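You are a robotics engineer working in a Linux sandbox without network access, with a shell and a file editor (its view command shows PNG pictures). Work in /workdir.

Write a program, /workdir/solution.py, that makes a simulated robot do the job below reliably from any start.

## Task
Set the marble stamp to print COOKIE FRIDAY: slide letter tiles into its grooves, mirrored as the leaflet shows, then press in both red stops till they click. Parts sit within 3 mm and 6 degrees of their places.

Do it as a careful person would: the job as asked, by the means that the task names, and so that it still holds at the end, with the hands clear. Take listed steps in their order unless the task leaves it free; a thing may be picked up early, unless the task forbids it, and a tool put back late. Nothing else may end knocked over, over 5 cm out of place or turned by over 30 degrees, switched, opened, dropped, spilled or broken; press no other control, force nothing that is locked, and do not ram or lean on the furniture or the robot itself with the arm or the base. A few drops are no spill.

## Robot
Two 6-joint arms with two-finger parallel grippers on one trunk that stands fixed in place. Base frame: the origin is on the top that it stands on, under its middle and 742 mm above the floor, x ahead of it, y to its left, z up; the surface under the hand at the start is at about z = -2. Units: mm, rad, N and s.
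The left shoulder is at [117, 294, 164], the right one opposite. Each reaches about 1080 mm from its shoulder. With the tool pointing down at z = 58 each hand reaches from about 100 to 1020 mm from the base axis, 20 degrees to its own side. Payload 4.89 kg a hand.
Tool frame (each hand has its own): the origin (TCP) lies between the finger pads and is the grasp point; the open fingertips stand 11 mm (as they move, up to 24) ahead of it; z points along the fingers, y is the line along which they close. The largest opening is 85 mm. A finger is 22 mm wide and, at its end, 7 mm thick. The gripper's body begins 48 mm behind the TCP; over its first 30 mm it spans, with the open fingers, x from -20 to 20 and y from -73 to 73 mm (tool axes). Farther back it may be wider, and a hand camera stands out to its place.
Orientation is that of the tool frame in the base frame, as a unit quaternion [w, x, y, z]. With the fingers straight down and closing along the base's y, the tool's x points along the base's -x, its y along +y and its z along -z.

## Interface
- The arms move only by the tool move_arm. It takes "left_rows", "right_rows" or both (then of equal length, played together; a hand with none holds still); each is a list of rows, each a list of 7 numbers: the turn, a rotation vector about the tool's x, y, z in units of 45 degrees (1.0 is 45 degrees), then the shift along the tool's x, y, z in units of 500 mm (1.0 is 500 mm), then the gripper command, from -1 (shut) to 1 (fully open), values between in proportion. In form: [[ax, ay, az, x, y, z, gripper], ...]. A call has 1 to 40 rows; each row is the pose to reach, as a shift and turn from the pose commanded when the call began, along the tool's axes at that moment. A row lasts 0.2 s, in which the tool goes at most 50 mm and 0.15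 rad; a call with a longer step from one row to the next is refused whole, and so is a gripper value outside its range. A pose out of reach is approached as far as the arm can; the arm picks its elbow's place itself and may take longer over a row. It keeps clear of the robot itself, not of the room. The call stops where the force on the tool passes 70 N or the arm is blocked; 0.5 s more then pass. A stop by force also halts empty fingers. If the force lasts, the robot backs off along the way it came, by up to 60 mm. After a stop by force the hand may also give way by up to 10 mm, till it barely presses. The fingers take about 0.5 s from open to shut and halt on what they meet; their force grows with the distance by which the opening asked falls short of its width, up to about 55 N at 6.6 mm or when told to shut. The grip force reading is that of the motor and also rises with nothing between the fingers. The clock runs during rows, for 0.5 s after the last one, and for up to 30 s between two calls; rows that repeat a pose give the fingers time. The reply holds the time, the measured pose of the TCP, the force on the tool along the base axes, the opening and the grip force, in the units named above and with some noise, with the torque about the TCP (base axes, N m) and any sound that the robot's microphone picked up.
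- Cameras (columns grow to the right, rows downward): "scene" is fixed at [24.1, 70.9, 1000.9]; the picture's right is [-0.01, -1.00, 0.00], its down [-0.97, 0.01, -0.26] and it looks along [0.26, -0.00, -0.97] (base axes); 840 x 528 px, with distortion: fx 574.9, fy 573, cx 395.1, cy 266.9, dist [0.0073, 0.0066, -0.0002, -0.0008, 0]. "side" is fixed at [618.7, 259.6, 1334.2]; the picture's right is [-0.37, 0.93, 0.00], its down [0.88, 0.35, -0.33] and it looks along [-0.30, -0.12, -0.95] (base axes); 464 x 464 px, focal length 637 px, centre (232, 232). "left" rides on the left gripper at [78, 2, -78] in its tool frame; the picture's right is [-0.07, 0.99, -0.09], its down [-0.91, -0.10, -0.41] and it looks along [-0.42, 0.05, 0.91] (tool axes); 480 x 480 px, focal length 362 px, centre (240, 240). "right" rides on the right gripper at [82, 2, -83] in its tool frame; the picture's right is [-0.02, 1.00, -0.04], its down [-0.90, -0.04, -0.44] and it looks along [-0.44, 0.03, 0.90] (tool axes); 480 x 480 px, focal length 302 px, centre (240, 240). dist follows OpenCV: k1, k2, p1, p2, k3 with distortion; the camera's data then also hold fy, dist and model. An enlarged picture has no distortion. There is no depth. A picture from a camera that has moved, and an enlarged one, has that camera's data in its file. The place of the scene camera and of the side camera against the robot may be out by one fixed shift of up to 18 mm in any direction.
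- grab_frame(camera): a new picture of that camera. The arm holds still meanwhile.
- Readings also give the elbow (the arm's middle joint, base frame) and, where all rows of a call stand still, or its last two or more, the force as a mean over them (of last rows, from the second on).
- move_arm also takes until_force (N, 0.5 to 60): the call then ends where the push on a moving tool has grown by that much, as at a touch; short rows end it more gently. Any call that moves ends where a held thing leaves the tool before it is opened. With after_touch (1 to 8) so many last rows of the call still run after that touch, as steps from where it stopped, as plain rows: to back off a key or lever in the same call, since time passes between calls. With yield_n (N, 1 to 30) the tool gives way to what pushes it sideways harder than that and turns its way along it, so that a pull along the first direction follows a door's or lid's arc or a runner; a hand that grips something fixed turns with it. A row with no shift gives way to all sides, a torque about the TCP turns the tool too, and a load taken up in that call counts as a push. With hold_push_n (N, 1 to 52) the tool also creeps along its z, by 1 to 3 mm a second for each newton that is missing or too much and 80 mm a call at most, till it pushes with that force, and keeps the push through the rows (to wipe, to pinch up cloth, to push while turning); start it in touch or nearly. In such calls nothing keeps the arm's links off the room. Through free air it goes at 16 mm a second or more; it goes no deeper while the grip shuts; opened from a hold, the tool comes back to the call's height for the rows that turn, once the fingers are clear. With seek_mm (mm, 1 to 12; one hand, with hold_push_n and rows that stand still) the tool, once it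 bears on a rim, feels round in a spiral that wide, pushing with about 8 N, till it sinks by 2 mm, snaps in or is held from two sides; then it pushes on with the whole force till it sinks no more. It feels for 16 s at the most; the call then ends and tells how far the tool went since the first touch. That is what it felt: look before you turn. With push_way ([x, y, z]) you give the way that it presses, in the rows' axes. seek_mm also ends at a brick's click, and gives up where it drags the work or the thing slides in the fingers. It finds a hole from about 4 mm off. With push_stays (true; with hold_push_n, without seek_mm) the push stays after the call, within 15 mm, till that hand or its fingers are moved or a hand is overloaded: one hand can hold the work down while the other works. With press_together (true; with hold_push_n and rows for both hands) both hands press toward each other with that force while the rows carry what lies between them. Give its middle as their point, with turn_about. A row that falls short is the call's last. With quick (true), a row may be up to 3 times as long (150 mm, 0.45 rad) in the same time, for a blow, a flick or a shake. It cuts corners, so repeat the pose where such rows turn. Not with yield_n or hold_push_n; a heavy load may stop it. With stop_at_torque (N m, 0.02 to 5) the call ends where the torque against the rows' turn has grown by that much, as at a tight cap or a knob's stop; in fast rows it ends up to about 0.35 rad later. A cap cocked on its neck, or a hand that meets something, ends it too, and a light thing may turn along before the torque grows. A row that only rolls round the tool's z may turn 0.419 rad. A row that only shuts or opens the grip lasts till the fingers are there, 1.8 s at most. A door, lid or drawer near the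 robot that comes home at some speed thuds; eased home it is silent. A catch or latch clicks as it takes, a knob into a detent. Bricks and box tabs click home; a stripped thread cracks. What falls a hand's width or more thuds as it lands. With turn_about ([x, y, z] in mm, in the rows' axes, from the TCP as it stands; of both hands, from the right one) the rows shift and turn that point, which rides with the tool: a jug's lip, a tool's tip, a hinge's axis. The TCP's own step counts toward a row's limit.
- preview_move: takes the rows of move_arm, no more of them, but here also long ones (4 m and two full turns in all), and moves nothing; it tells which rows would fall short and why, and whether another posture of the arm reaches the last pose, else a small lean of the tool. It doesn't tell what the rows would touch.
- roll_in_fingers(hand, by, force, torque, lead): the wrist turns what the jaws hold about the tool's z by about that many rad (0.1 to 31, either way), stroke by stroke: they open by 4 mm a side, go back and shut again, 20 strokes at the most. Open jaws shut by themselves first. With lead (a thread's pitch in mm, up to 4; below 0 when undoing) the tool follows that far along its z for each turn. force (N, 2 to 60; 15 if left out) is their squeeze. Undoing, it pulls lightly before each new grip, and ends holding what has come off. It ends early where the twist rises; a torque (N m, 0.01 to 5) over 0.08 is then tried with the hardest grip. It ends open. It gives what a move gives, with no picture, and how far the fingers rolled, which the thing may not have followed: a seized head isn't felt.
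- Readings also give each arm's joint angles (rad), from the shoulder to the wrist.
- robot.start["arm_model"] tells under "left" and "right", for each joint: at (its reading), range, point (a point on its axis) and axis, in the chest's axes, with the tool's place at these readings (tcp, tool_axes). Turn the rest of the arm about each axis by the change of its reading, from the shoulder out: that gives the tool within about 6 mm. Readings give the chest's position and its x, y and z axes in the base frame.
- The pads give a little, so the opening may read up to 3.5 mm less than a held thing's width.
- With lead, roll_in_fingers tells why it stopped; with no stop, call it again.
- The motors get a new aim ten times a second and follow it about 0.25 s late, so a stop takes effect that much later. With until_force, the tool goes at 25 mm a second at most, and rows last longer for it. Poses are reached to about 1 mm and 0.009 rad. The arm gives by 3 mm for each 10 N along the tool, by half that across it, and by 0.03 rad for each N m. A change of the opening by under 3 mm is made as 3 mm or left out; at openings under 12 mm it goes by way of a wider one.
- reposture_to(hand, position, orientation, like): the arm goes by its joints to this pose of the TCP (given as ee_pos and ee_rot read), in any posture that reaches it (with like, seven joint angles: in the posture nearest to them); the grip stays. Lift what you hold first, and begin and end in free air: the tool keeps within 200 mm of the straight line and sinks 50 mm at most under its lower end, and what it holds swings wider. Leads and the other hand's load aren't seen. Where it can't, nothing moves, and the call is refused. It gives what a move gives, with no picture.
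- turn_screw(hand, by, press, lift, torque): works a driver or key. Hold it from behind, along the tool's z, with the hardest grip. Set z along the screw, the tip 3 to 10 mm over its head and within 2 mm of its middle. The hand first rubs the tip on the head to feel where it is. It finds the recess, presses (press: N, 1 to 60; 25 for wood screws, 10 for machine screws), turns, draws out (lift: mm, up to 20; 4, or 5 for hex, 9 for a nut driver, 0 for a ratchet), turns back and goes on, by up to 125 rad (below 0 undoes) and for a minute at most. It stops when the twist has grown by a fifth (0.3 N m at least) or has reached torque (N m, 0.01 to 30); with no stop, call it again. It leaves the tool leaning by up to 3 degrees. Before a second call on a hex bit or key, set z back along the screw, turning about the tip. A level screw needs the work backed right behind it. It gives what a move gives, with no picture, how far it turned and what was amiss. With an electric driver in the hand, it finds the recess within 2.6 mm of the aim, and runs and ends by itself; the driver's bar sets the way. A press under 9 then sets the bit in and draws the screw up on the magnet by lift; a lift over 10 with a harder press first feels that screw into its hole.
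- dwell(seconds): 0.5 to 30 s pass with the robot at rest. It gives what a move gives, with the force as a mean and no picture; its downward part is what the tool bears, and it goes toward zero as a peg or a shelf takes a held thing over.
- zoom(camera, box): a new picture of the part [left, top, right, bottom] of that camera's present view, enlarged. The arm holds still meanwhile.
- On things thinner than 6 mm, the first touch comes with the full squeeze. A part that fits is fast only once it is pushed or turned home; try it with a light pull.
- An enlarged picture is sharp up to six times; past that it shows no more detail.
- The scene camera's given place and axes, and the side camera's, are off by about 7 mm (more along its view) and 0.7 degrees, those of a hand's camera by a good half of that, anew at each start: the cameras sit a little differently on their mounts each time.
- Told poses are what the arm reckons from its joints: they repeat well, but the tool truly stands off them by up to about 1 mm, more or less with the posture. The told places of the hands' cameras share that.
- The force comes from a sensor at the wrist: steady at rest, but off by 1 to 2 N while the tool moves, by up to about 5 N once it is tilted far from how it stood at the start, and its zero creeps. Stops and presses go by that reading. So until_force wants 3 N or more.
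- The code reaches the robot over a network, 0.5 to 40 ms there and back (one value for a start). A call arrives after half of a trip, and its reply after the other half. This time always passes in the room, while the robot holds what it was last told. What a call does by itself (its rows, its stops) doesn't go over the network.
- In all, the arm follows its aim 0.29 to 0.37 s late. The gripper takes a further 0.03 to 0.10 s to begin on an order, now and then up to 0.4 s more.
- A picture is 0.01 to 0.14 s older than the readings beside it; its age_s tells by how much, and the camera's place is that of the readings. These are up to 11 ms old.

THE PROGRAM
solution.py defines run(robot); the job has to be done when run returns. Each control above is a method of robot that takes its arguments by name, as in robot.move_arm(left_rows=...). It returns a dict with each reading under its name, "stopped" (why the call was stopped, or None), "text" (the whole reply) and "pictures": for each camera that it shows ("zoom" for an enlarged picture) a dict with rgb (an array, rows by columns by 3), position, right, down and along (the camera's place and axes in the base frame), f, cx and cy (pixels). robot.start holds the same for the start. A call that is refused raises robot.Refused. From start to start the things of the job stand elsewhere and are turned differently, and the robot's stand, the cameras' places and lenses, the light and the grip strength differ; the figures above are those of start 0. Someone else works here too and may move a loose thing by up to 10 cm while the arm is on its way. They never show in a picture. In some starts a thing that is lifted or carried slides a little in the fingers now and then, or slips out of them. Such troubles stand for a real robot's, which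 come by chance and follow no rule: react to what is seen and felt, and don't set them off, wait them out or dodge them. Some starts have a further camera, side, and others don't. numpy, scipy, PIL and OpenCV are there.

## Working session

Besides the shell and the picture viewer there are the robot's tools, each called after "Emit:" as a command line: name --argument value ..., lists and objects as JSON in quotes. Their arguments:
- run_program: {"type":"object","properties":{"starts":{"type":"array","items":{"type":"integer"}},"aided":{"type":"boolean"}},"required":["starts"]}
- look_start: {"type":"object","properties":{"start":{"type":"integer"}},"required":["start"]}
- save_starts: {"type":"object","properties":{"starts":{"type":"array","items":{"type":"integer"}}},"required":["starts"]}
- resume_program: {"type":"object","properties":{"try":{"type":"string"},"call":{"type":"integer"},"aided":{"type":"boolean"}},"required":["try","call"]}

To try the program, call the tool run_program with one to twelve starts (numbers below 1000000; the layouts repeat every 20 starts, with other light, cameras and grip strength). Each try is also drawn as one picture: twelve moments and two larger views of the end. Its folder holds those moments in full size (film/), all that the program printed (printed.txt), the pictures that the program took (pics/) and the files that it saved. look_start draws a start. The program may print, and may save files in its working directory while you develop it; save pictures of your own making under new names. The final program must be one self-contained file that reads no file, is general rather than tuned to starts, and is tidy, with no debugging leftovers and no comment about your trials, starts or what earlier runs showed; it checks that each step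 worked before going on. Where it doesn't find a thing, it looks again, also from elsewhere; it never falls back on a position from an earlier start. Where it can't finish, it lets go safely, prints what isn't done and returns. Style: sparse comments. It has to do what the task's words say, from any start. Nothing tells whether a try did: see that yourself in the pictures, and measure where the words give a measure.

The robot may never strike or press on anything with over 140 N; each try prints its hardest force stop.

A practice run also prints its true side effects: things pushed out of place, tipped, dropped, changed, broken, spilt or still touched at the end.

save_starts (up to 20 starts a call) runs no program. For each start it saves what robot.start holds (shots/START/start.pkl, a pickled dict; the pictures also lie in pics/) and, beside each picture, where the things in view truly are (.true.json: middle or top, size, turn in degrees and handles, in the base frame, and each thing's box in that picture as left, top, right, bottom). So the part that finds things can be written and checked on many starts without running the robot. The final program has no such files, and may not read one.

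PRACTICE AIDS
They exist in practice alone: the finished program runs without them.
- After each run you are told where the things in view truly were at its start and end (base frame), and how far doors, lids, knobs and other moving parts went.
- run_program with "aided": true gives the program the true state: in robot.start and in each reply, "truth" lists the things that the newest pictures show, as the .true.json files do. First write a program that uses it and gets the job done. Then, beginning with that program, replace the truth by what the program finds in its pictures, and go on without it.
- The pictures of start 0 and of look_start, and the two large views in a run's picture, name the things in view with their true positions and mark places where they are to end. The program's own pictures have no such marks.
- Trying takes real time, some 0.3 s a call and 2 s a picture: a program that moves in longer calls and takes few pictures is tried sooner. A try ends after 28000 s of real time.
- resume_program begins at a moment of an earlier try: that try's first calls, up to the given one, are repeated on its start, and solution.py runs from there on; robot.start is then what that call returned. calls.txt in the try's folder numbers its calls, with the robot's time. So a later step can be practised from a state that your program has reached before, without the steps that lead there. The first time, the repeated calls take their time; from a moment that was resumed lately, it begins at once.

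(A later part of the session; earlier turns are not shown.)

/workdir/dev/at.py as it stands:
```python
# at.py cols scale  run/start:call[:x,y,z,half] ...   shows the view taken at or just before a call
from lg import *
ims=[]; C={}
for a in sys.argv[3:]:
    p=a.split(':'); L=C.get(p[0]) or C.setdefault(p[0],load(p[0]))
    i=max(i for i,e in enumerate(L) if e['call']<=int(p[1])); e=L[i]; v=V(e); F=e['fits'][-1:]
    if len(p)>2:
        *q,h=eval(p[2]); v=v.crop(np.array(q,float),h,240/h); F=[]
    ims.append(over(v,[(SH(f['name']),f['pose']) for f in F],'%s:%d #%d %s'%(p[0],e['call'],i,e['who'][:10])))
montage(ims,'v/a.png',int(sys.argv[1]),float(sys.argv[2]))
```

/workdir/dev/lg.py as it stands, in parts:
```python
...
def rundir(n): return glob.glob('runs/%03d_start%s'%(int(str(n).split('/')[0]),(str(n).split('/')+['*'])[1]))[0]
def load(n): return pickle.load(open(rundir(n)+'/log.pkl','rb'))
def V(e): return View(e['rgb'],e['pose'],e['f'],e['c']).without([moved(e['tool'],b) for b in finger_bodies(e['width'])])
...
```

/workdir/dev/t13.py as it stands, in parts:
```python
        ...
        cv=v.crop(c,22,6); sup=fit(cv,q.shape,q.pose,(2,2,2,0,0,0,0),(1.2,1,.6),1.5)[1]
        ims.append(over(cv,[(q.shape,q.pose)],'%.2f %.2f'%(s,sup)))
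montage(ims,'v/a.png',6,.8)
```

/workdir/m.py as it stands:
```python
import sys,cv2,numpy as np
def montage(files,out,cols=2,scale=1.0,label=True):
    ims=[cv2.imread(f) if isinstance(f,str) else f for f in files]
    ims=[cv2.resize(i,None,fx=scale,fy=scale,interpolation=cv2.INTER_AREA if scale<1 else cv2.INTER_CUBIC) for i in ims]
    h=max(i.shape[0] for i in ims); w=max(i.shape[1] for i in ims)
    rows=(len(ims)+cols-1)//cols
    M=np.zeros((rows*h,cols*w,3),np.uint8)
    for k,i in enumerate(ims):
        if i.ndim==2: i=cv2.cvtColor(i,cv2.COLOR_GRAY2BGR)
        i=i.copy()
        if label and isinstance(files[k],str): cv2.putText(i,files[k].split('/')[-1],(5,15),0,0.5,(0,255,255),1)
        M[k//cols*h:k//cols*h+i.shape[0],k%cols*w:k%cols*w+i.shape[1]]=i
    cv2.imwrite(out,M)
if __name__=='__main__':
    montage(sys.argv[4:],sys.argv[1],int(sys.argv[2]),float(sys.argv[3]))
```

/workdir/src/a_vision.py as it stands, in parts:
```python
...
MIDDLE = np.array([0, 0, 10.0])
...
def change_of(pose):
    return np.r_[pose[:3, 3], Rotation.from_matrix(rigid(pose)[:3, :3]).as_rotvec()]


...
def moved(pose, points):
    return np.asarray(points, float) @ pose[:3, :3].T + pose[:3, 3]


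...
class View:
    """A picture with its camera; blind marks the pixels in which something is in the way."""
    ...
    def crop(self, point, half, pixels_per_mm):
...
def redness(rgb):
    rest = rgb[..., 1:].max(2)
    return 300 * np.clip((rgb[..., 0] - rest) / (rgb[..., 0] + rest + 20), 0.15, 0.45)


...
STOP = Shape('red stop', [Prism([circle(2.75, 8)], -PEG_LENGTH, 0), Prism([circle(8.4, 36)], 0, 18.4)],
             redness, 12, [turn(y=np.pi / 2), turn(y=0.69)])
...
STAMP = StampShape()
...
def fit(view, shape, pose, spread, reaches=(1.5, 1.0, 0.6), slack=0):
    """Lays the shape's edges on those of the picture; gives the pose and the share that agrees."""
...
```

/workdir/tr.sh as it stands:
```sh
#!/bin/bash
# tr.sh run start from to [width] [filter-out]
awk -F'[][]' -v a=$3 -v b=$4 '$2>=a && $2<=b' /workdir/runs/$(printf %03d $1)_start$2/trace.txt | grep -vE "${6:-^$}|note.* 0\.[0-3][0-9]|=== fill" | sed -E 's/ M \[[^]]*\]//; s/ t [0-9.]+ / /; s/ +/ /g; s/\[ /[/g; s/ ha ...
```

```bash
cd /workdir && ./tr.sh 25 124 552 700 170 "from_above|park|fold|short|note.* 0.00|fit .*(find_stamp|confirm)" | cut -c1-170 | head -110
```

```text
[552] fit 85 track_stamp<check stamp sup 0.81 d [0.15 -0.22 0. ] [0. 0. 0.2] -> [272. 34.7 34.4] -102.9
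[552] fit 85 misfit<check tile F sup 0.71 d [0.08 -0.16 0. ] [0. 0. 0.7] -> [247.4 17.9 28.6] -102.2
[552] exam misfit<check tile F 0.90 [247.41 17.93 28.61] yaw -102.22 s 0.9643 lean [0. 0.]
[552] fit 85 misfit<check tile F sup 0.71 d [0.08 -0.17 0. ] [0. 0. -4.3] -> [247.4 17.9 28.6] -102.2
[552] exam misfit<check tile F 0.90 [247.41 17.92 28.61] yaw -102.22 s 0.9643 lean [0. 0.]
[552] seat tile F F 0.90 [-0.45 0.38 0.01]
[554] plan seatings left cost 0.2 [4.1 0. 33.4] True lean 0.00
[556] mv l hover<advance [183.2 -205.7 180. ] e [-0.06 0.5 0.2 ] [2. 1. 1.] F [0.4, 0.6, -0.9] w 22.0 
[557] mv l hover<advance [183.2 -205.7 71.7] e [0.01 0.29 -0.01] [2. 1. -1.] F [0.5, 0.7, -0.1] w 22.0 
[558] exam confirm<hover red stop 0.99 [180.93 -208.14 11.14] yaw 43.92 s 0.9643 lean [0. 0.]
[559] mv l take<advance [183.8 -205.4 43.4] e [0.05 0.51 -0.12] [2. 1. -2.] F [0.2, 0.7, -0.1] w 22.0 
[560] mv l close<take [183.8 -205.4 43.4] e [0.05 0.51 -0.22] [2. 1. -2.] F [0.2, 0.8, -0.3] w 15.8 
[561] mv l _carry<advance [234.2 -121.2 89.5] e [-0. 0.09 -0.1 ] [4. -2. -1.] F [0.4, -0.2, -1.1] w 15.8 
[562] mv l _carry<advance [237.6 -115.5 89.5] e [-0.46 0.05 -0.2 ] [3. -3. 1.] F [0.7, 0.1, -0.3] w 25.6 
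[563] mv l _carry<advance [237.6 -115.5 89.5] e [-0.46 0.05 -0.1 ] [3. -3. 1.] F [0.6, 0.2, -0.3] w 7.2 
[563] TROUBLE _carry<advance sabotage 10/36 at [238. -116. 90.]
[564] mv l let_go<recover [237.6 -115.5 89.5] e [-0.46 0.05 -0.1 ] [3. -3. 1.] F [0.7, 0.1, -0.4] w 7.2 
[565] mv l draw_back<let_go [237.6 -115.5 117.5] e [-0.16 -0.03 -0.3 ] [3. -3. 1.] F [0.1, 0.6, -0.7] w 7.2 
[566] mv l draw_back<let_go [237.6 -115.6 142.6] e [0.17 -0. 0.25] [2. -2. 1.] F [0.3, 0.2, -0.4] w 7.2 
[577] note [196. -63. 8.] 0.95 red stop [198. -65.4 5.9] 90.0 
[577] note [194. -157. 21.] 0.88 tile U [192.8 -155.6 21.1] 0.0 
[577] clearing 8.3 [150. 1. 7.] 78.0
[577] clearing 8.3 [150. 1. 7.] 78.0
[580] plan removals left cost 5.5 [-20.3 0. 16.2] False lean 0.00
[581] mv l hover<advance [200.9 -70.6 180. ] e [0.11 0.07 0.6 ] [-2. 4. -2.] F [0.5, 0.8, -0.5] w 22.3 
[582] mv l hover<advance [200.9 -70.6 53.5] e [-0.13 0.5 0.06] [-3. 2. -2.] F [0.3, 0.7, -0.4] w 22.3 
[583] exam confirm<hover red stop 0.93 [193.47 -56.59 5.52] yaw -60.00 s 0.9643 lean [78.7 43.6]
[584] mv l take<advance [201. -70.3 25.1] e [0.52 0.46 0.02] [-3. 2. 2.] F [0.4, 0.0, -0.4] w 22.3 
[585] mv l close<take [201. -70.3 25.1] e [0.52 0.46 0.02] [-3. 2. 2.] F [0.3, -0.1, -0.6] w 15.5 
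[586] mv l set_down<advance [151.3 6.4 42. ] e [-0.85 -0.27 0.06] [-0. -0. -0.] F [0.7, 0.3, -0.3] w 15.5 
[587] mv l set_down<advance [151.3 6.4 16. ] e [-0.27 -0.4 -9.14] [-0. -0. -0.] F [0.6, 0.1, 0.7] w 15.5 stopped in row 11 (left hand): the force on the tool changed by a
[588] mv l release<set_down [151.7 6.6 25.1] e [0.02 0.1 0.1 ] [0. 0. -0.] F [0.3, 0.3, -0.1] w 22.7 
[589] mv l draw_back<set_down [151.7 6.6 53.1] e [-0.13 0.34 0.3 ] [0. 0. 0.] F [0.4, 0.3, -0.6] w 22.7 
[590] mv l draw_back<set_down [151.5 6.7 78. ] e [-0.13 -0.13 -0.05] [0. 0. 0.] F [0.9, 0.6, -0.6] w 22.7 
[595] note [151. -0. 8.] 0.95 red stop [151.5 1.6 5.9] 90.0 
[598] plan seatings right cost 0.0 [15.7 0. 33. ] True lean 1.05
[599] mv r hover<advance [162.3 46.7 180. ] e [-1.68 -0.4 0.9 ] [-0. 1. 1.] F [-1.1, -0.4, 0.3] w 22.3 
[600] mv r hover<advance [162.3 46.7 35. ] e [-0.95 -0.72 0.51] [-1. -1. 0.] F [-1.2, -0.1, 0.3] w 22.3 
[601] exam confirm<hover red stop 0.90 [147.89 -6.3 5.41] yaw -166.23 s 0.9643 lean [-88. 18.7]
[602] mv r take<advance [154.5 24.8 20.5] e [-0.16 -1.01 0.61] [-0. -1. -0.] F [-1.2, -0.2, 0.2] w 22.3 
[603] mv r close<take [154.5 24.8 20.5] e [-0.12 -0.99 0.47] [-0. -1. -0.] F [-1.1, 0.0, 0.8] w 15.5 
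[604] mv r carry<_carry [281.6 -20.2 89.4] e [0.51 -0.58 0.38] [2. 1. 2.] F [-0.2, -0.4, 0.7] w 15.5 
[605] fit 95 take_aim<lower red stop sup 0.91 d [0.24 -0.29 0.08] [0. 0. 0.] -> [285.1 -6. 57. ] -102.6
[606] fit 96 track_stamp<take_aim stamp sup 0.48 d [-0.15 -2.91 0. ] [0. 0. 0.3] -> [270. 36.1 34.4] -102.2
[606] TROUBLE take_aim<lower the stamp has moved
[607] mv r let_go<recover [281.8 -20.4 89.2] e [0.34 -0.38 0.25] [2. 1. 1.] F [-0.1, -0.6, 1.0] w 15.5 
[608] mv r set_down<let_go [154.5 24.8 36.5] e [-0.32 -0.91 0.72] [-1. 2. 1.] F [-1.2, -0.6, 0.6] w 15.5 
[609] mv r set_down<let_go [154.5 24.8 10.5] e [8.93 -0.74 -4.45] [-1. 2. 1.] F [-1.6, -0.9, 0.8] w 15.5 stopped in row 11 (right hand): the force on the tool changed by 
[610] mv r release<set_down [155.1 24.1 20.5] e [-0. 0. -0.] [0. 0. -0.] F [-1.4, -1.0, 0.0] w 22.0 
[611] mv r draw_back<set_down [160.2 47.8 34.5] e [0.12 0.65 0.13] [-0. -0. 0.] F [-1.7, -0.7, -0.2] w 22.0 
[612] mv r draw_back<set_down [159.8 47.8 59.5] e [-0.59 -0.07 0.34] [-1. -1. 1.] F [-1.7, -0.9, -0.9] w 22.0 
[623] note [151. -0. 8.] 0.95 red stop [151.6 0.8 5.9] 90.0 
[623] clearing 4.1 [150. -26. 7.] -79.0
[623] clearing 4.1 [150. -26. 7.] -79.0
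[624] plan removals left cost 4.9 [-20.3 0. 10. ] True lean 0.00
[625] mv l hover<advance [151.6 0.8 180. ] e [-0.03 0. -0.1 ] [-2. -1. 2.] F [0.6, 0.8, -0.6] w 29.9 
[626] mv l hover<advance [151.6 0.8 53.5] e [-0.49 0.22 0.56] [-3. -2. 2.] F [0.4, 0.0, 0.1] w 29.9 
[627] mv l take<advance [151.6 0.8 5.5] e [-0.78 0.3 -16.44] [-2. -1. 2.] F [0.1, 0.5, 0.3] w 30.2 stopped in row 12 (left hand): the force on the tool changed by as much
[628] mv l take<advance [151.7 0. 24.4] e [0.26 -0.17 -0. ] [-2. -1. 0.] F [-0.1, 0.6, -0.7] w 29.9 
[629] mv l close<take [151.7 0. 24.4] e [0.26 -0.17 -0. ] [-2. -1. 0.] F [-0.3, 0.7, -0.7] w 15.5 
[630] mv l loosen<take [151.7 0. 34.4] e [0.02 -0.31 -0.1 ] [-2. -1. 0.] F [0.9, 0.8, -0.9] w 15.5 
[632] mv l set_down<advance [150. -25.9 42. ] e [-0.32 0.14 -1.04] [6. 1. 2.] F [0.2, 0.0, 0.2] w 15.5 
[633] mv l set_down<advance [150. -25.9 16. ] e [-0.68 0.37 -8.24] [6. 1. 4.] F [0.7, 0.2, -0.2] w 15.5 stopped in row 12 (left hand): the force on the tool changed by as
[634] mv l release<set_down [149.5 -25.3 24.2] e [0.02 -0.1 0. ] [-8. -4. 0.] F [0.9, 0.4, -0.6] w 22.7 
[635] mv l draw_back<set_down [149.3 -25.3 52.2] e [0.31 -1.12 -0.09] [-10. -2. 0.] F [0.6, 0.5, -0.9] w 22.7 
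[636] mv l draw_back<set_down [149.9 -25.4 77.2] e [0.29 -0.74 -0.15] [-5. -1. 0.] F [0.0, 0.3, -0.8] w 22.7 
[643] note [150. -24. 8.] 0.96 red stop [150.5 -25.6 5.9] 90.0 
[646] plan seatings left cost 0.0 [15.7 0. 33. ] True lean 1.05
[647] mv l hover<advance [160.5 -70.9 180. ] e [0.17 0. 0.29] [1. 3. -1.] F [4.3, 1.4, -2.0] w 22.7 
[648] mv l hover<advance [160.5 -70.9 35. ] e [-0. -0.18 -0.04] [1. 0. -1.] F [3.8, 1.2, -1.9] w 22.7 
[649] exam confirm<hover red stop 0.94 [148.22 -14.21 5.39] yaw 38.47 s 0.9643 lean [88.3 17.2]
[650] mv l take<advance [154.3 -45.5 20.5] e [-0.33 -0.5 -0.33] [0. 1. -0.] F [4.6, 1.2, -1.5] w 22.7 
[651] mv l close<take [154.3 -45.5 20.5] e [-0.41 -0.5 -0.28] [-0. 0. 1.] F [4.6, 1.2, -1.8] w 15.8 
[652] mv l carry<_carry [281.5 -20.2 89.4] e [-0.31 0.11 -0.07] [2. 2. -6.] F [2.3, 0.4, -2.0] w 15.8 
[653] fit 104 take_aim<lower red stop sup 0.53 d [-0.14 0.06 0.27] [-0. 0. -0.] -> [284.8 -5.1 58. ] -102.3
[653] fit 104 take_aim<lower red stop sup 0.62 d [0.01 -0.09 0.81] [0. -0. 0.] -> [284.6 -5.2 58.5] -102.3
[653] fit 104 take_aim<lower red stop sup 0.71 d [0. 0.02 -1.07] [0. -0. -0.] -> [284.8 -5.2 53.8] -102.3
[653] fit 104 take_aim<lower red stop sup 0.68 d [0. -0.03 2.75] [0. -0. -0.] -> [284.7 -5.2 53.7] -102.3
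[654] fit 105 track_stamp<take_aim stamp sup 0.86 d [1.22 -0.99 0. ] [0. 0. 0.] -> [271.4 34.4 34.4] -102.5
[655] mv l sinks<lower [279.7 -23.7 72.1] e [-0.06 0.3 0.2 ] [2. 2. -6.] F [2.3, 0.5, -1.7] w 15.8 
[656] mv l sinks<lower [279.9 -23.9 66.4] e [-0.62 0.62 -0.27] [2. 2. -6.] F [2.5, 0.3, -1.4] w 15.8 
[657] mv l sinks<lower [279.9 -23.9 65.7] e [-0.23 0.46 -0.13] [2. 2. -6.] F [2.1, 0.5, -1.1] w 15.8 
[658] mv l release<lower [279.9 -23.9 65.7] e [-0.19 0.36 -0.03] [-5. 3. -1.] F [2.0, 0.4, -1.2] w 22.3 
[659] mv l press<advance [282.1 -12.9 80. ] e [0.32 0.31 -0.06] [3. 3. -5.] F [-0.1, 0.9, -0.7] w 22.3 
[660] mv l press<advance [282. -12.9 80. ] e [0.27 0.26 0.05] [3. 2. -4.] F [0.0, 0.6, -1.2] w 0.0 
[661] mv l press<advance [282.1 -12.9 71.5] e [0.11 -0.16 -3.96] [5. 7. -5.] F [-0.8, -0.3, 9.6] w 0.0 
[662] mv l press<advance [282.1 -12.9 81. ] e [-0.73 -0.28 0.24] [3. 3. -5.] F [0.3, 0.5, -1.4] w 0.0 
[663] mv l press<advance [282.1 -12.9 121. ] e [-0.67 0.01 -0.16] [-3. 0. -5.] F [0.7, 0.3, -1.0] w 24.8 
[663] TROUBLE press<advance the stop did not click
[664] mv l let_go<recover [282.1 -12.7 121.1] e [-0.58 -0.09 -0.14] [-2. 0. -4.] F [0.7, 0.4, -1.2] w 24.8 
[665] mv l draw_back<let_go [282.1 -12.7 149.1] e [-0.35 -0.43 -0.04] [-2. 0. -4.] F [0.3, 0.2, -1.0] w 24.8 
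[666] mv l draw_back<let_go [282.2 -12.7 174.1] e [-0.38 0.17 -0.03] [-2. 0. -3.] F [0.4, 0.4, -0.7] w 24.8 
[677] note [283. -8. 41.] 0.90 red stop [283.1 -6.3 44. ] 0.0 
[678] plan seatings right cost 0.2 [4.1 0. 33.4] True lean 0.00
[679] mv r hover<advance [282.1 -10.1 180. ] e [0.34 0.18 0.4 ] [3. -0. 0.] F [-0.4, -0.3, 1.4] w 22.0 
[680] mv r hover<advance [282.1 -10.1 94.6] e [-0.32 0.05 0.04] [4. -2. 0.] F [-0.8, -0.1, 0.6] w 22.0 
[681] exam confirm<hover red stop 0.97 [282.69 -8.16 34.88] yaw -104.36 s 0.9643 lean [0. 0.]
[681] exam confirm<hover red stop 0.96 [282.03 -9.67 37.32] yaw -101.01 s 0.9643 lean [0. 0.]
[681] stale 2.9
[682] plan seatings right cost 0.2 [4.1 0. 33.4] True lean 0.00
[683] mv r hover<advance [281.3 -13.6 180. ] e [0.09 -0.06 -0.4 ] [-1. 2. 0.] F [-0.2, -0.4, 0.2] w 22.0 
[684] mv r hover<advance [281.3 -13.6 97.6] e [0.27 -0.19 0.46] [0. 3. 0.] F [-0.2, -1.3, 1.3] w 22.0 
[685] exam confirm<hover red stop 0.95 [281.81 -9.83 37.29] yaw -101.63 s 0.9643 lean [0. 0.]
[685] exam confirm<hover red stop 0.88 [279.8 -14.71 46.41] yaw -100.56 s 0.9643 lean [0. 0.]
[685] stale 9.1
[686] plan seatings right cost 0.2 [4.1 0. 33.4] True lean 0.00
[687] mv r hover<advance [275.9 -14. 180. ] e [-0.57 -0.12 0. ] [-4. -2. -0.] F [-0.1, -0.8, 0.2] w 22.0 
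[688] mv r hover<advance [275.9 -14. 106.7] e [-0.15 -0.09 -0.14] [-4. -2. -2.] F [-0.5, -0.5, 1.3] w 22.0 
[689] exam confirm<hover red stop 0.79 [274.79 -5.72 46.23] yaw 169.69 s 0.9643 lean [0. 0.]
[690] mv r take<advance [270.9 -5. 78.5] e [-0.22 0.14 0.27] [-4. -2. 2.] F [-0.1, -0.5, 1.2] w 22.0 
```

```bash
cd /workdir && python3 dev/at.py 4 0.7 25/124:605 25/124:606 25/124:653 25/124:654 25/124:677:283,-8,44,35 25/124:681 25/124:685 25/124:689
```

```text
(no output)
```

View /workdir/v/a.png

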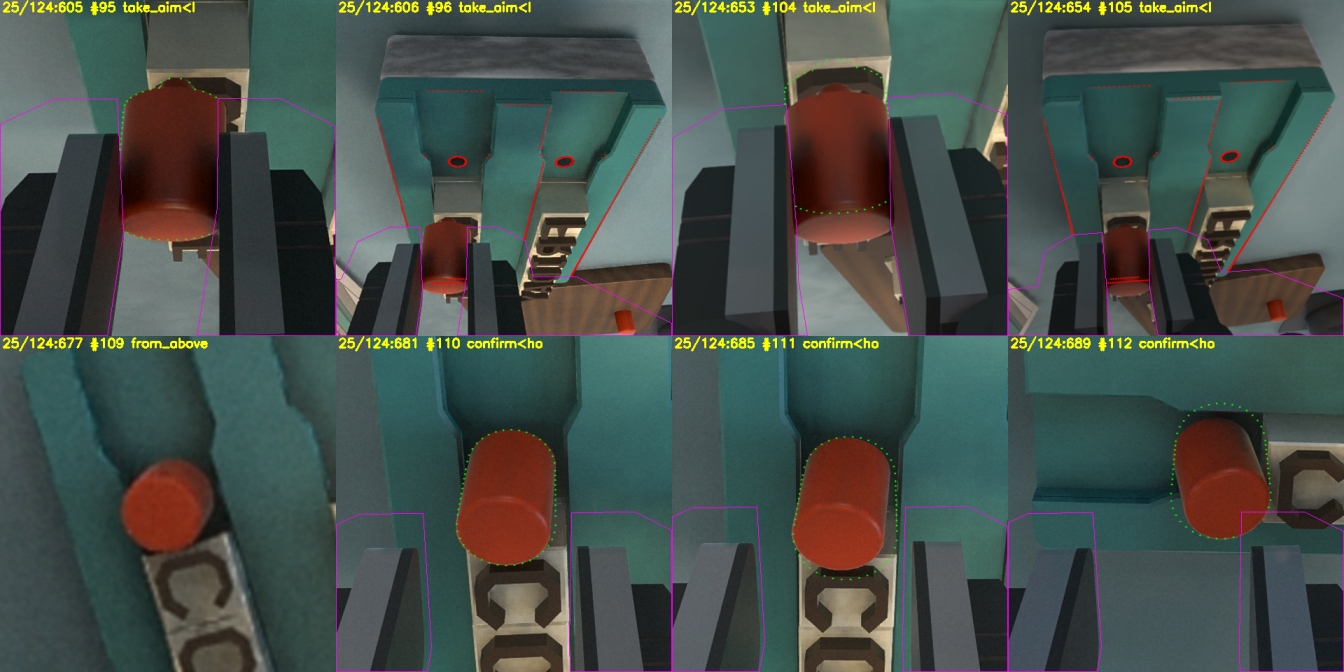

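```bash
cd /workdir && cat > dev/t15.py <<'E'
from lg import *
def red(v,k=0.0):
    return View(np.dstack([redness(v.rgb),k*v.rgb[...,0],k*v.rgb[...,1]]),v.pose,v.focal,v.centre,v.blind)
def red2(v):
    d=v.rgb[...,0]-v.rgb[...,1:].max(2); r=200*np.clip(d/(v.rgb[...,0]+10),0.2,1)
    return View(np.dstack([r,0*r,0*r]),v.pose,v.focal,v.centre,v.blind)
R=[]
for d in sorted(glob.glob('runs/02[145]*')):
    try: L=pickle.load(open(d+'/log.pkl','rb'))
    except Exception: continue
    for i,e in enumerate(L):
        F=[f for f in e['fits'] if 'stop' in f['name'] and 'take_aim' in f['who']]
        if not F: continue
        ex=F[0]['start']; v=V(e).crop(moved(ex,MIDDLE),26,10); o=[]
        for w in (v,red(v),red2(v)):
            p,s=fit(w,STOP,ex,(0.5,0.5,0.3,0.004,0.004,0,0),slack=2.5); o.append(np.r_[s,change_of(inv(ex)@p)[:3]])
        R.append(o)
        if min(x[0] for x in o)<0.8: print(d[6:].replace('_start','/'),i,*[x.round(2) for x in o])
R=np.array(R); print(len(R),R[:,:,0].mean(0),(R[:,1]-R[:,0]).mean(0).round(2),(R[:,1]-R[:,0]).std(0).round(2),(R[:,2]-R[:,0]).mean(0).round(2),(R[:,2]-R[:,0]).std(0).round(2))
L=load('25/124')
for i,e in enumerate(L):
    for f in e['fits']:
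        if f['name']=='stamp' and 'take_aim' in f['who'] and f['support']<0.6:
            v=V(e); v.blind=np.unpackbits(f['blind']).reshape(v.blind.shape)
            for sp in ((3,3,0,0,0,.02,0),(3,3,1,0,0,.02,0),(3,3,1,.005,.005,.02,0)):
                p,s=fit(v,STAMP,f['pose'],sp,(1.5,1,.7)); c=change_of(inv(f['pose'])@p); print(i,'%.2f %.2f'%(f['support'],s),c[:3].round(2),(c[3:]*1e3).round())
E
OMP_NUM_THREADS=1 python3 dev/t15.py
```

```text
21/100 74 [ 0.76 -1.01 -0.74  0.22] [ 0.71 -0.99 -0.85  0.15] [ 0.79 -1.07 -0.87  0.15]
21/100 78 [ 0.94  0.03  0.33 -0.14] [ 0.59  0.12  0.01 -0.16] [ 0.75  0.16  0.38 -0.23]
21/101 72 [ 0.97  0.   -0.55 -0.04] [ 0.65 -0.13 -0.67 -0.11] [ 0.83 -0.11 -0.57 -0.14]
21/101 76 [ 0.88 -0.1   0.57 -0.  ] [ 0.59 -0.09  0.17 -0.13] [ 0.67 -0.06  0.19 -0.12]
21/102 73 [ 0.79 -0.71  0.59  0.25] [ 0.8  -0.82  0.69  0.1 ] [ 0.8  -0.79  0.66  0.14]
21/103 81 [ 0.9  -0.31 -0.3  -0.09] [ 0.46 -0.15  0.12 -0.05] [ 0.61 -0.2  -0.05 -0.09]
21/103 85 [ 1.    0.17 -0.13  0.01] [ 0.7   0.1  -0.35 -0.17] [ 0.72  0.09 -0.28 -0.19]
21/109 102 [ 0.93 -1.15 -0.33  0.27] [ 0.75 -1.13 -0.19  0.19] [ 0.93 -1.19 -0.23  0.18]
21/110 67 [ 0.86  0.22  0.05 -0.2 ] [ 0.45  0.11 -0.01 -0.16] [ 0.72  0.23 -0.3  -0.2 ]
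21/115 75 [ 0.96 -1.18 -0.23  0.3 ] [ 0.62 -1.15 -0.08  0.22] [ 0.77 -1.19 -0.1   0.23]
21/115 79 [ 0.93 -0.2   0.16  0.13] [ 0.74 -0.31  0.03 -0.02] [ 0.89 -0.32  0.14 -0.03]
21/119 78 [ 1.   -0.3  -0.09  0.14] [ 0.74 -0.36  0.07 -0.04] [ 0.78 -0.38  0.02 -0.05]
21/119 82 [0.88 0.09 0.89 0.03] [ 0.76 -0.02  0.85 -0.18] [ 0.79 -0.    0.86 -0.16]
24/103 247 [ 1.   -0.38 -0.07  0.22] [ 0.77 -0.52 -0.1   0.06] [ 0.83 -0.49 -0.09  0.11]
24/103 249 [ 0.97 -0.36 -0.39  0.16] [ 0.78 -0.48 -0.43 -0.  ] [ 0.84 -0.46 -0.41  0.04]
24/103 259 [ 1.    0.02 -0.03 -0.04] [ 0.77 -0.1  -0.11 -0.15] [ 0.81 -0.08 -0.06 -0.12]
24/103 268 [ 0.93 -0.1  -0.2   0.03] [ 0.63 -0.06 -0.5  -0.11] [ 0.71 -0.13 -0.38 -0.14]
24/103 270 [ 0.97 -0.05 -0.04  0.  ] [ 0.61  0.   -0.3  -0.13] [ 0.71 -0.02 -0.24 -0.14]
25/124 104 [ 0.53 -0.14  0.07  0.28] [ 0.72 -0.27  0.17  0.39] [ 0.67 -0.22  0.14  0.36]
25/124 118 [ 0.71 -0.21 -0.94 -0.03] [ 0.54 -0.32 -1.19 -0.02] [ 0.81 -0.32 -1.24  0.01]
25/124 120 [ 0.82 -0.38 -0.93 -0.06] [ 0.45 -0.37 -1.2  -0.05] [ 0.82 -0.4  -1.19 -0.01]
25/124 122 [ 0.83 -0.22 -0.93 -0.15] [ 0.58 -0.18 -1.28 -0.14] [ 0.78 -0.26 -1.16 -0.1 ]
25/124 124 [ 0.85 -0.4  -0.55 -0.01] [ 0.6  -0.31 -1.03 -0.06] [ 0.76 -0.41 -0.98  0.02]
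25/124 126 [ 0.76 -0.62 -0.69  0.07] [ 0.59 -0.54 -1.05  0.07] [ 0.76 -0.64 -1.01  0.14]
25/124 128 [ 0.85 -0.3  -0.84 -0.1 ] [ 0.65 -0.26 -1.19 -0.13] [ 0.78 -0.29 -1.2  -0.08]
25/124 130 [ 0.85 -0.33 -0.55 -0.02] [ 0.71 -0.25 -0.92 -0.09] [ 0.76 -0.38 -0.75 -0.04]
25/124 132 [ 0.85 -0.   -0.57 -0.18] [ 0.46 -0.08 -0.59 -0.19] [ 0.45  0.1  -0.16 -0.16]
25/124 134 [ 0.82 -0.16 -0.71 -0.1 ] [ 0.63 -0.08 -1.03 -0.2 ] [ 0.64 -0.22 -0.87 -0.11]
25/124 136 [ 0.78 -0.07 -0.37 -0.14] [ 0.34 -0.09 -0.11 -0.1 ] [ 0.79 -0.11 -0.66 -0.12]
25/124 138 [ 0.82 -0.07 -0.55 -0.15] [ 0.38 -0.02 -0.35 -0.18] [ 0.5  -0.08 -0.36 -0.12]
25/124 140 [ 0.82 -0.29 -0.45 -0.07] [ 0.45 -0.08 -0.07 -0.1 ] [ 0.76 -0.36 -0.59 -0.05]
25/124 142 [ 0.81 -0.19 -0.36 -0.09] [ 0.37 -0.16 -0.07 -0.06] [ 0.71 -0.32 -0.48 -0.06]
25/124 144 [ 0.19 -0.9   0.14  0.47] [0. 0. 0. 0.] [0. 0. 0. 0.]
25/124 156 [ 0.59 -0.41  0.15  0.5 ] [ 0.72 -0.49  0.15  0.59] [ 0.68 -0.46  0.16  0.55]
25/124 158 [ 0.24  0.94  0.66 -0.83] [ 0.61 -0.57  0.3   0.58] [ 0.61 -0.53  0.26  0.55]
25/125 121 [ 1.    0.61  0.42 -0.26] [ 0.41  0.42  0.2  -0.3 ] [ 0.74  0.43  0.41 -0.3 ]
25/125 123 [ 0.87  0.5   0.36 -0.17] [ 0.48  0.31  0.33 -0.24] [ 0.71  0.35  0.38 -0.19]
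25/125 125 [ 0.94  0.46  0.52 -0.12] [ 0.47  0.28  0.38 -0.2 ] [ 0.72  0.31  0.39 -0.14]
25/125 127 [ 0.94  0.41  0.36 -0.07] [ 0.38  0.21  0.18 -0.15] [ 0.71  0.23  0.35 -0.08]
25/125 129 [ 0.94  0.48  0.41 -0.14] [ 0.41  0.3   0.29 -0.22] [ 0.74  0.31  0.41 -0.16]
25/125 131 [ 0.97  0.62  0.4  -0.28] [ 0.42  0.42  0.17 -0.3 ] [ 0.75  0.43  0.32 -0.31]
25/125 133 [ 1.    0.59  0.16 -0.2 ] [ 0.52  0.38  0.04 -0.27] [ 0.73  0.37  0.05 -0.25]
25/125 160 [ 0.87 -1.07  0.64  0.32] [ 0.61 -1.06  0.53  0.2 ] [ 0.82 -1.14  0.66  0.19]
25/127 108 [ 0.94  0.35 -0.22 -0.09] [ 0.76  0.13 -0.19 -0.14] [ 0.72  0.12 -0.26 -0.15]
25/127 120 [0.84 0.19 0.42 0.06] [0.8  0.05 0.3  0.04] [0.73 0.05 0.4  0.04]
25/131 153 [ 0.97 -0.13  0.52  0.19] [ 0.68 -0.23  0.37  0.16] [ 0.74 -0.16  0.33  0.16]
55 [0.85934588 0.62854998 0.75171538] [-0.23 -0.06 -0.09 -0.05] [0.19 0.26 0.21 0.22] [-0.11 -0.07 -0.08 -0.04] [0.13 0.24 0.17 0.22]
67 0.59 0.59 [0. 0. 0.] [ 0.  0. -0.]
67 0.59 0.90 [-0.73 -0.28  1.53] [0. 0. 1.]
67 0.59 0.91 [-0.62 -0.29  1.68] [0. 6. 2.]
96 0.48 0.63 [ 0.   -0.22  0.  ] [ 0.  0. -7.]
96 0.48 0.87 [1.15 0.45 1.07] [ 0.  0. -8.]
96 0.48 0.91 [1.35 0.34 1.12] [ 5. -2. -7.]
145 0.44 0.46 [0.07 0.01 0.  ] [ 0.  0. -0.]
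145 0.44 0.56 [1.14 0.53 1.09] [ 0.  0. -3.]
145 0.44 0.56 [1.23 0.43 1.17] [ 6.  0. -3.]
179 0.57 0.67 [-0.   -0.14  0.  ] [ 0.  0. -6.]
179 0.57 0.86 [0.78 0.26 0.73] [ 0.  0. -5.]
179 0.57 0.93 [1.01 0.17 0.77] [ 5. -3. -4.]
```

```bash
cd /workdir && ./tr.sh 25 124 690 740 150 "from_above|park|fold|short|note.* 0.00|fit .*(find_stamp|confirm)|draw_back|hover<|let_go" | head -24; echo; ./tr.sh 25 125 585 645 150 "from_above|park|fold|short|note.* 0.00|fit .*(find_stamp|confirm)|draw_back|hover<|let_go|set_down|clearing" | tail -24
```

```text
[690] mv r take<advance [270.9 -5. 78.5] e [-0.22 0.14 0.27] [-4. -2. 2.] F [-0.1, -0.5, 1.2] w 22.0 
[691] mv r close<take [270.9 -5. 78.5] e [-0.21 0.24 0.27] [6. -3. 2.] F [-0.2, -0.9, 0.7] w 8.3 
[691] TROUBLE close<take the right hand closed on nothing
[707] note [283. -8. 41.] 0.95 red stop [283.3 -6.2 44. ] 0.0 
[708] plan seatings right cost 10.2 [10.3 0. 33.7] True lean 0.25
[711] exam confirm<hover red stop 0.96 [282.61 -8.09 34.12] yaw -90.01 s 0.9643 lean [0. 0.]
[712] mv r take<advance [282.6 -18.1 66.6] e [-0.05 0.01 -0.39] [-3. 3. -4.] F [-0.2, -0.8, 1.5] w 22.3 
[713] mv r close<take [282.6 -18.1 66.6] e [0.07 0.11 -0.31] [-3. -5. -4.] F [-0.6, -1.0, 1.4] w 15.8 
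[714] mv r loosen<take [282.6 -18.1 76.6] e [-0.03 0.01 0.12] [-3. -5. -4.] F [-1.0, -0.4, 0.0] w 15.8 
[715] mv r carry<_carry [282.7 -15.3 90. ] e [0.54 -0.39 -0.21] [-2. 2. -2.] F [-0.6, -0.9, 0.7] w 15.8 
[716] fit 118 take_aim<lower red stop sup 0.71 d [-0.21 -0.9 -0.03] [-0. -0. -0.] -> [284.2 -5.8 57.6] -102.3
[717] fit 119 track_stamp<take_aim stamp sup 0.68 d [-0.34 -2.73 0. ] [0. 0. -0.1] -> [270.2 36.1 34.4] -102.6
[718] mv r sinks<lower [280.3 -17.3 68.9] e [-0.13 -0.04 0.09] [-2. 2. -3.] F [-0.7, -0.6, 0.6] w 15.8 
[719] mv r sinks<lower [280.3 -17.5 63.1] e [-0.19 -0.26 -1.02] [-2. -1. -3.] F [-0.7, -1.5, 4.2] w 15.8 
[720] mv r sinks<lower [280.3 -17.3 84.3] e [0.22 -0.4 0.54] [-2. 2. -3.] F [-0.1, -0.3, -0.1] w 15.8 
[721] mv r lower<advance [280.9 -14.7 90.1] e [-0.08 0.45 0.3 ] [-2. 2. -3.] F [0.0, -1.0, 0.1] w 15.8 
[722] fit 120 take_aim<lower red stop sup 0.82 d [-0.37 -0.9 -0.05] [0. -0. -0.] -> [281.8 -4.3 57.2] -102.3
[723] fit 121 track_stamp<take_aim stamp sup 0.71 d [-0.44 -0.33 0. ] [0. 0. 0.] -> [270. 36.6 34.4] -102.5
[724] mv r sinks<lower [280.1 -17. 68.9] e [0.09 0.08 0.25] [-2. 2. -3.] F [-0.6, -0.7, 1.2] w 15.8 
[725] mv r sinks<lower [280.2 -17. 63.1] e [0.06 0.09 -1.17] [-2. -1. -3.] F [-0.7, -1.6, 5.1] w 15.8 
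[726] mv r sinks<lower [280.1 -17. 84.3] e [-0.26 0.34 -0.14] [-2. 2. -3.] F [-0.8, -1.2, -0.1] w 15.8 
[727] mv r lower<advance [280.7 -14.4 90.1] e [-0.07 -0.31 0.42] [-2. 2. -3.] F [-0.5, -1.2, 0.0] w 15.8 
[728] fit 122 take_aim<lower red stop sup 0.83 d [-0.21 -0.9 -0.15] [0. -0. 0.] -> [282.2 -4.2 57. ] -102.3
[729] fit 123 track_stamp<take_aim stamp sup 0.72 d [-0.52 -0.47 0. ] [0. 0. -0.1] -> [269.7 37.3 34.4] -102.7

[621] mv l sinks<lower [336.3 -23.2 60.6] e [-0.27 0.5 0.36] [-1. -1. -2.] F [0.1, -0.8, 0.0] w 15.6 
[622] mv l sinks<lower [336.7 -23.6 54.8] e [-0.28 -0.13 -0.48] [-0. -2. -2.] F [0.0, -0.6, 0.3] w 15.6 
[623] mv l sinks<lower [336.7 -23.6 54.1] e [-0.19 -0.24 -0.85] [-0. -2. -2.] F [0.4, -0.6, 2.7] w 15.6 
[624] mv l release<lower [336.7 -23.6 54.1] e [-0.29 -0.23 0.35] [-0. -2. -2.] F [0.2, -0.4, 0.4] w 22.0 
[625] mv l press<advance [336.3 -23.3 72.1] e [-0.37 -0.42 0.34] [-0. -3. -2.] F [0.2, -0.5, -0.3] w 22.0 
[626] mv l press<advance [336.4 -23.3 72.1] e [-0.21 -0.36 0.38] [-0. -2. -1.] F [0.2, -0.8, -0.3] w 0.0 
[627] mv l press<advance [336.3 -23.3 63.6] e [-0.16 -0.34 0.24] [-0. -3. -2.] F [-0.1, -0.6, -0.1] w 0.0 
[628] mv l press<advance [336.3 -23.3 61.1] e [-0.33 -0.37 -0.16] [-0. -3. -2.] F [0.2, -0.4, 0.1] w 0.0 
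[629] mv l press<advance [336.3 -23.2 58.6] e [-0.2 -0.59 0.04] [-0. -3. -2.] F [-0.1, -0.6, 0.0] w 0.0 
[630] mv l press<advance [336.2 -23.2 56.1] e [-0.24 -0.33 -0.36] [-0. -3. -2.] F [-0.1, -0.8, -0.1] w 0.0 
[631] mv l press<advance [336.2 -23.2 53.6] e [-0.18 -0.68 0.04] [-0. -3. -2.] F [0.0, -0.4, 1.7] w 0.0 
[632] mv l press<advance [336.2 -23.1 51.1] e [-0.45 -0.98 -1.96] [1. -1. -2.] F [0.2, 0.8, 4.8] w 0.0 
[633] mv l press<advance [336.2 -22.9 48.6] e [-0.46 0.33 -0.26] [-1. -1. -2.] F [0.1, -0.4, 0.2] w 0.0 
[634] mv l press<advance [336.2 -22.8 46.1] e [-0.12 0.17 0.14] [-0. -3. -2.] F [0.1, -0.4, 0.1] w 0.0 
[635] mv l press<advance [336.1 -22.8 43.6] e [0.05 0.24 -1.06] [-0. -3. -2.] F [-0.9, 0.2, 3.2] w 0.0 
[636] mv l press<advance [336. -22.6 41.1] e [0.18 0.06 -3.56] [1. -1. -2.] F [-1.9, 1.5, 8.4] w 0.0 
[637] mv l press<advance [335.7 -22.3 38.6] e [0.66 -0.51 -6.06] [3. -0. -2.] F [-3.0, 2.8, 16.1] w 0.0 
[638] mv l press<advance [335.2 -21.7 36.1] e [1.14 -1.05 -8.56] [3. -0. -2.] F [-2.0, 0.0, 20.2] w 0.0 
[639] mv l press<advance [334.9 -21.6 33.6] e [1.22 -1.4 -11.06] [3. -0. -2.] F [-4.3, 1.9, 28.4] w 0.0 
[640] mv l press<advance [334.2 -21.2 31.1] e [1.55 -2.11 -13.56] [3. -0. -2.] F [-2.3, 2.5, 33.2] w 0.0 
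[641] mv l press<advance [333.8 -20.7 28.6] e [2. -2.54 -16.06] [4. 1. -2.] F [-0.6, -0.5, 39.2] w 0.0 
[642] mv l press<advance [336.3 -23.3 73.1] e [0.11 0.23 -0.16] [-0. -3. -2.] F [0.1, -0.3, -0.2] w 0.0 
[643] mv l press<advance [336.3 -23.3 113.1] e [0.09 0.03 0.24] [-0. -3. -2.] F [0.0, -0.8, -0.2] w 24.8 
[643] TROUBLE press<advance the stop did not click
```

```bash
cd /workdir && cat > dev/t16.py <<'E'
from lg import *
for d in sorted(glob.glob('runs/02[15]*')):
    L=pickle.load(open(d+'/log.pkl','rb')); R={}
    for i,e in enumerate(L):
        for f in e['fits']:
            if f['name']=='stamp' and 'take_aim' in f['who']:
                if len(R.get(e['hand'],[]))>5: continue
                v=V(e); v.blind=np.unpackbits(f['blind']).reshape(v.blind.shape)
                p,s=fit(v,STAMP,f['pose'],(3,3,2,0,0,.02,0),(1.5,1,.7)); c=change_of(inv(f['pose'])@p); R.setdefault(e['hand'],[]).append((c[2],f['support'],s))
    print(d[6:].replace('_start','/'),' '.join('%s dz %.2f+-%.2f sup %.2f>%.2f'%(h[0],np.mean(r,0)[0],np.std(r,0)[0],*np.mean(r,0)[1:]) for h,r in sorted(R.items())))
E
OMP_NUM_THREADS=1 python3 dev/t16.py
```

```text
21/100 l dz -0.03+-0.07 sup 0.93>0.93 r dz 0.61+-0.08 sup 0.78>0.87
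21/101 l dz 0.37+-0.38 sup 0.79>0.86 r dz 0.69+-0.11 sup 0.81>0.91
21/102 l dz 0.43+-0.51 sup 0.81>0.84 r dz 1.03+-0.25 sup 0.74>0.90
21/103 l dz -0.08+-0.15 sup 0.93>0.93 r dz 0.14+-0.36 sup 0.90>0.90
21/106 l dz 0.54+-0.12 sup 0.81>0.90 r dz 0.56+-0.52 sup 0.73>0.82
21/108 l dz -0.35+-0.00 sup 0.88>0.86 r dz 0.31+-0.06 sup 0.94>0.91
21/109 l dz 0.72+-0.56 sup 0.65>0.76 r dz 0.22+-0.36 sup 0.74>0.73
21/110 l dz 0.14+-0.31 sup 0.80>0.85 r dz 0.07+-0.31 sup 0.87>0.92
21/115 l dz -0.06+-0.33 sup 0.88>0.90 r dz 0.88+-0.15 sup 0.78>0.88
21/119 l dz 0.40+-0.46 sup 0.77>0.84 r dz 0.17+-0.38 sup 0.86>0.89
25/124 l dz 0.04+-0.19 sup 0.82>0.83 r dz 0.79+-0.37 sup 0.74>0.88
25/125 l dz -0.82+-0.48 sup 0.78>0.85 r dz -0.73+-0.51 sup 0.83>0.84
25/127 l dz 0.12+-0.16 sup 0.83>0.84 r dz 0.16+-0.17 sup 0.84>0.84
25/131 l dz 0.72+-0.31 sup 0.80>0.90 r dz 0.25+-0.51 sup 0.78>0.79
```

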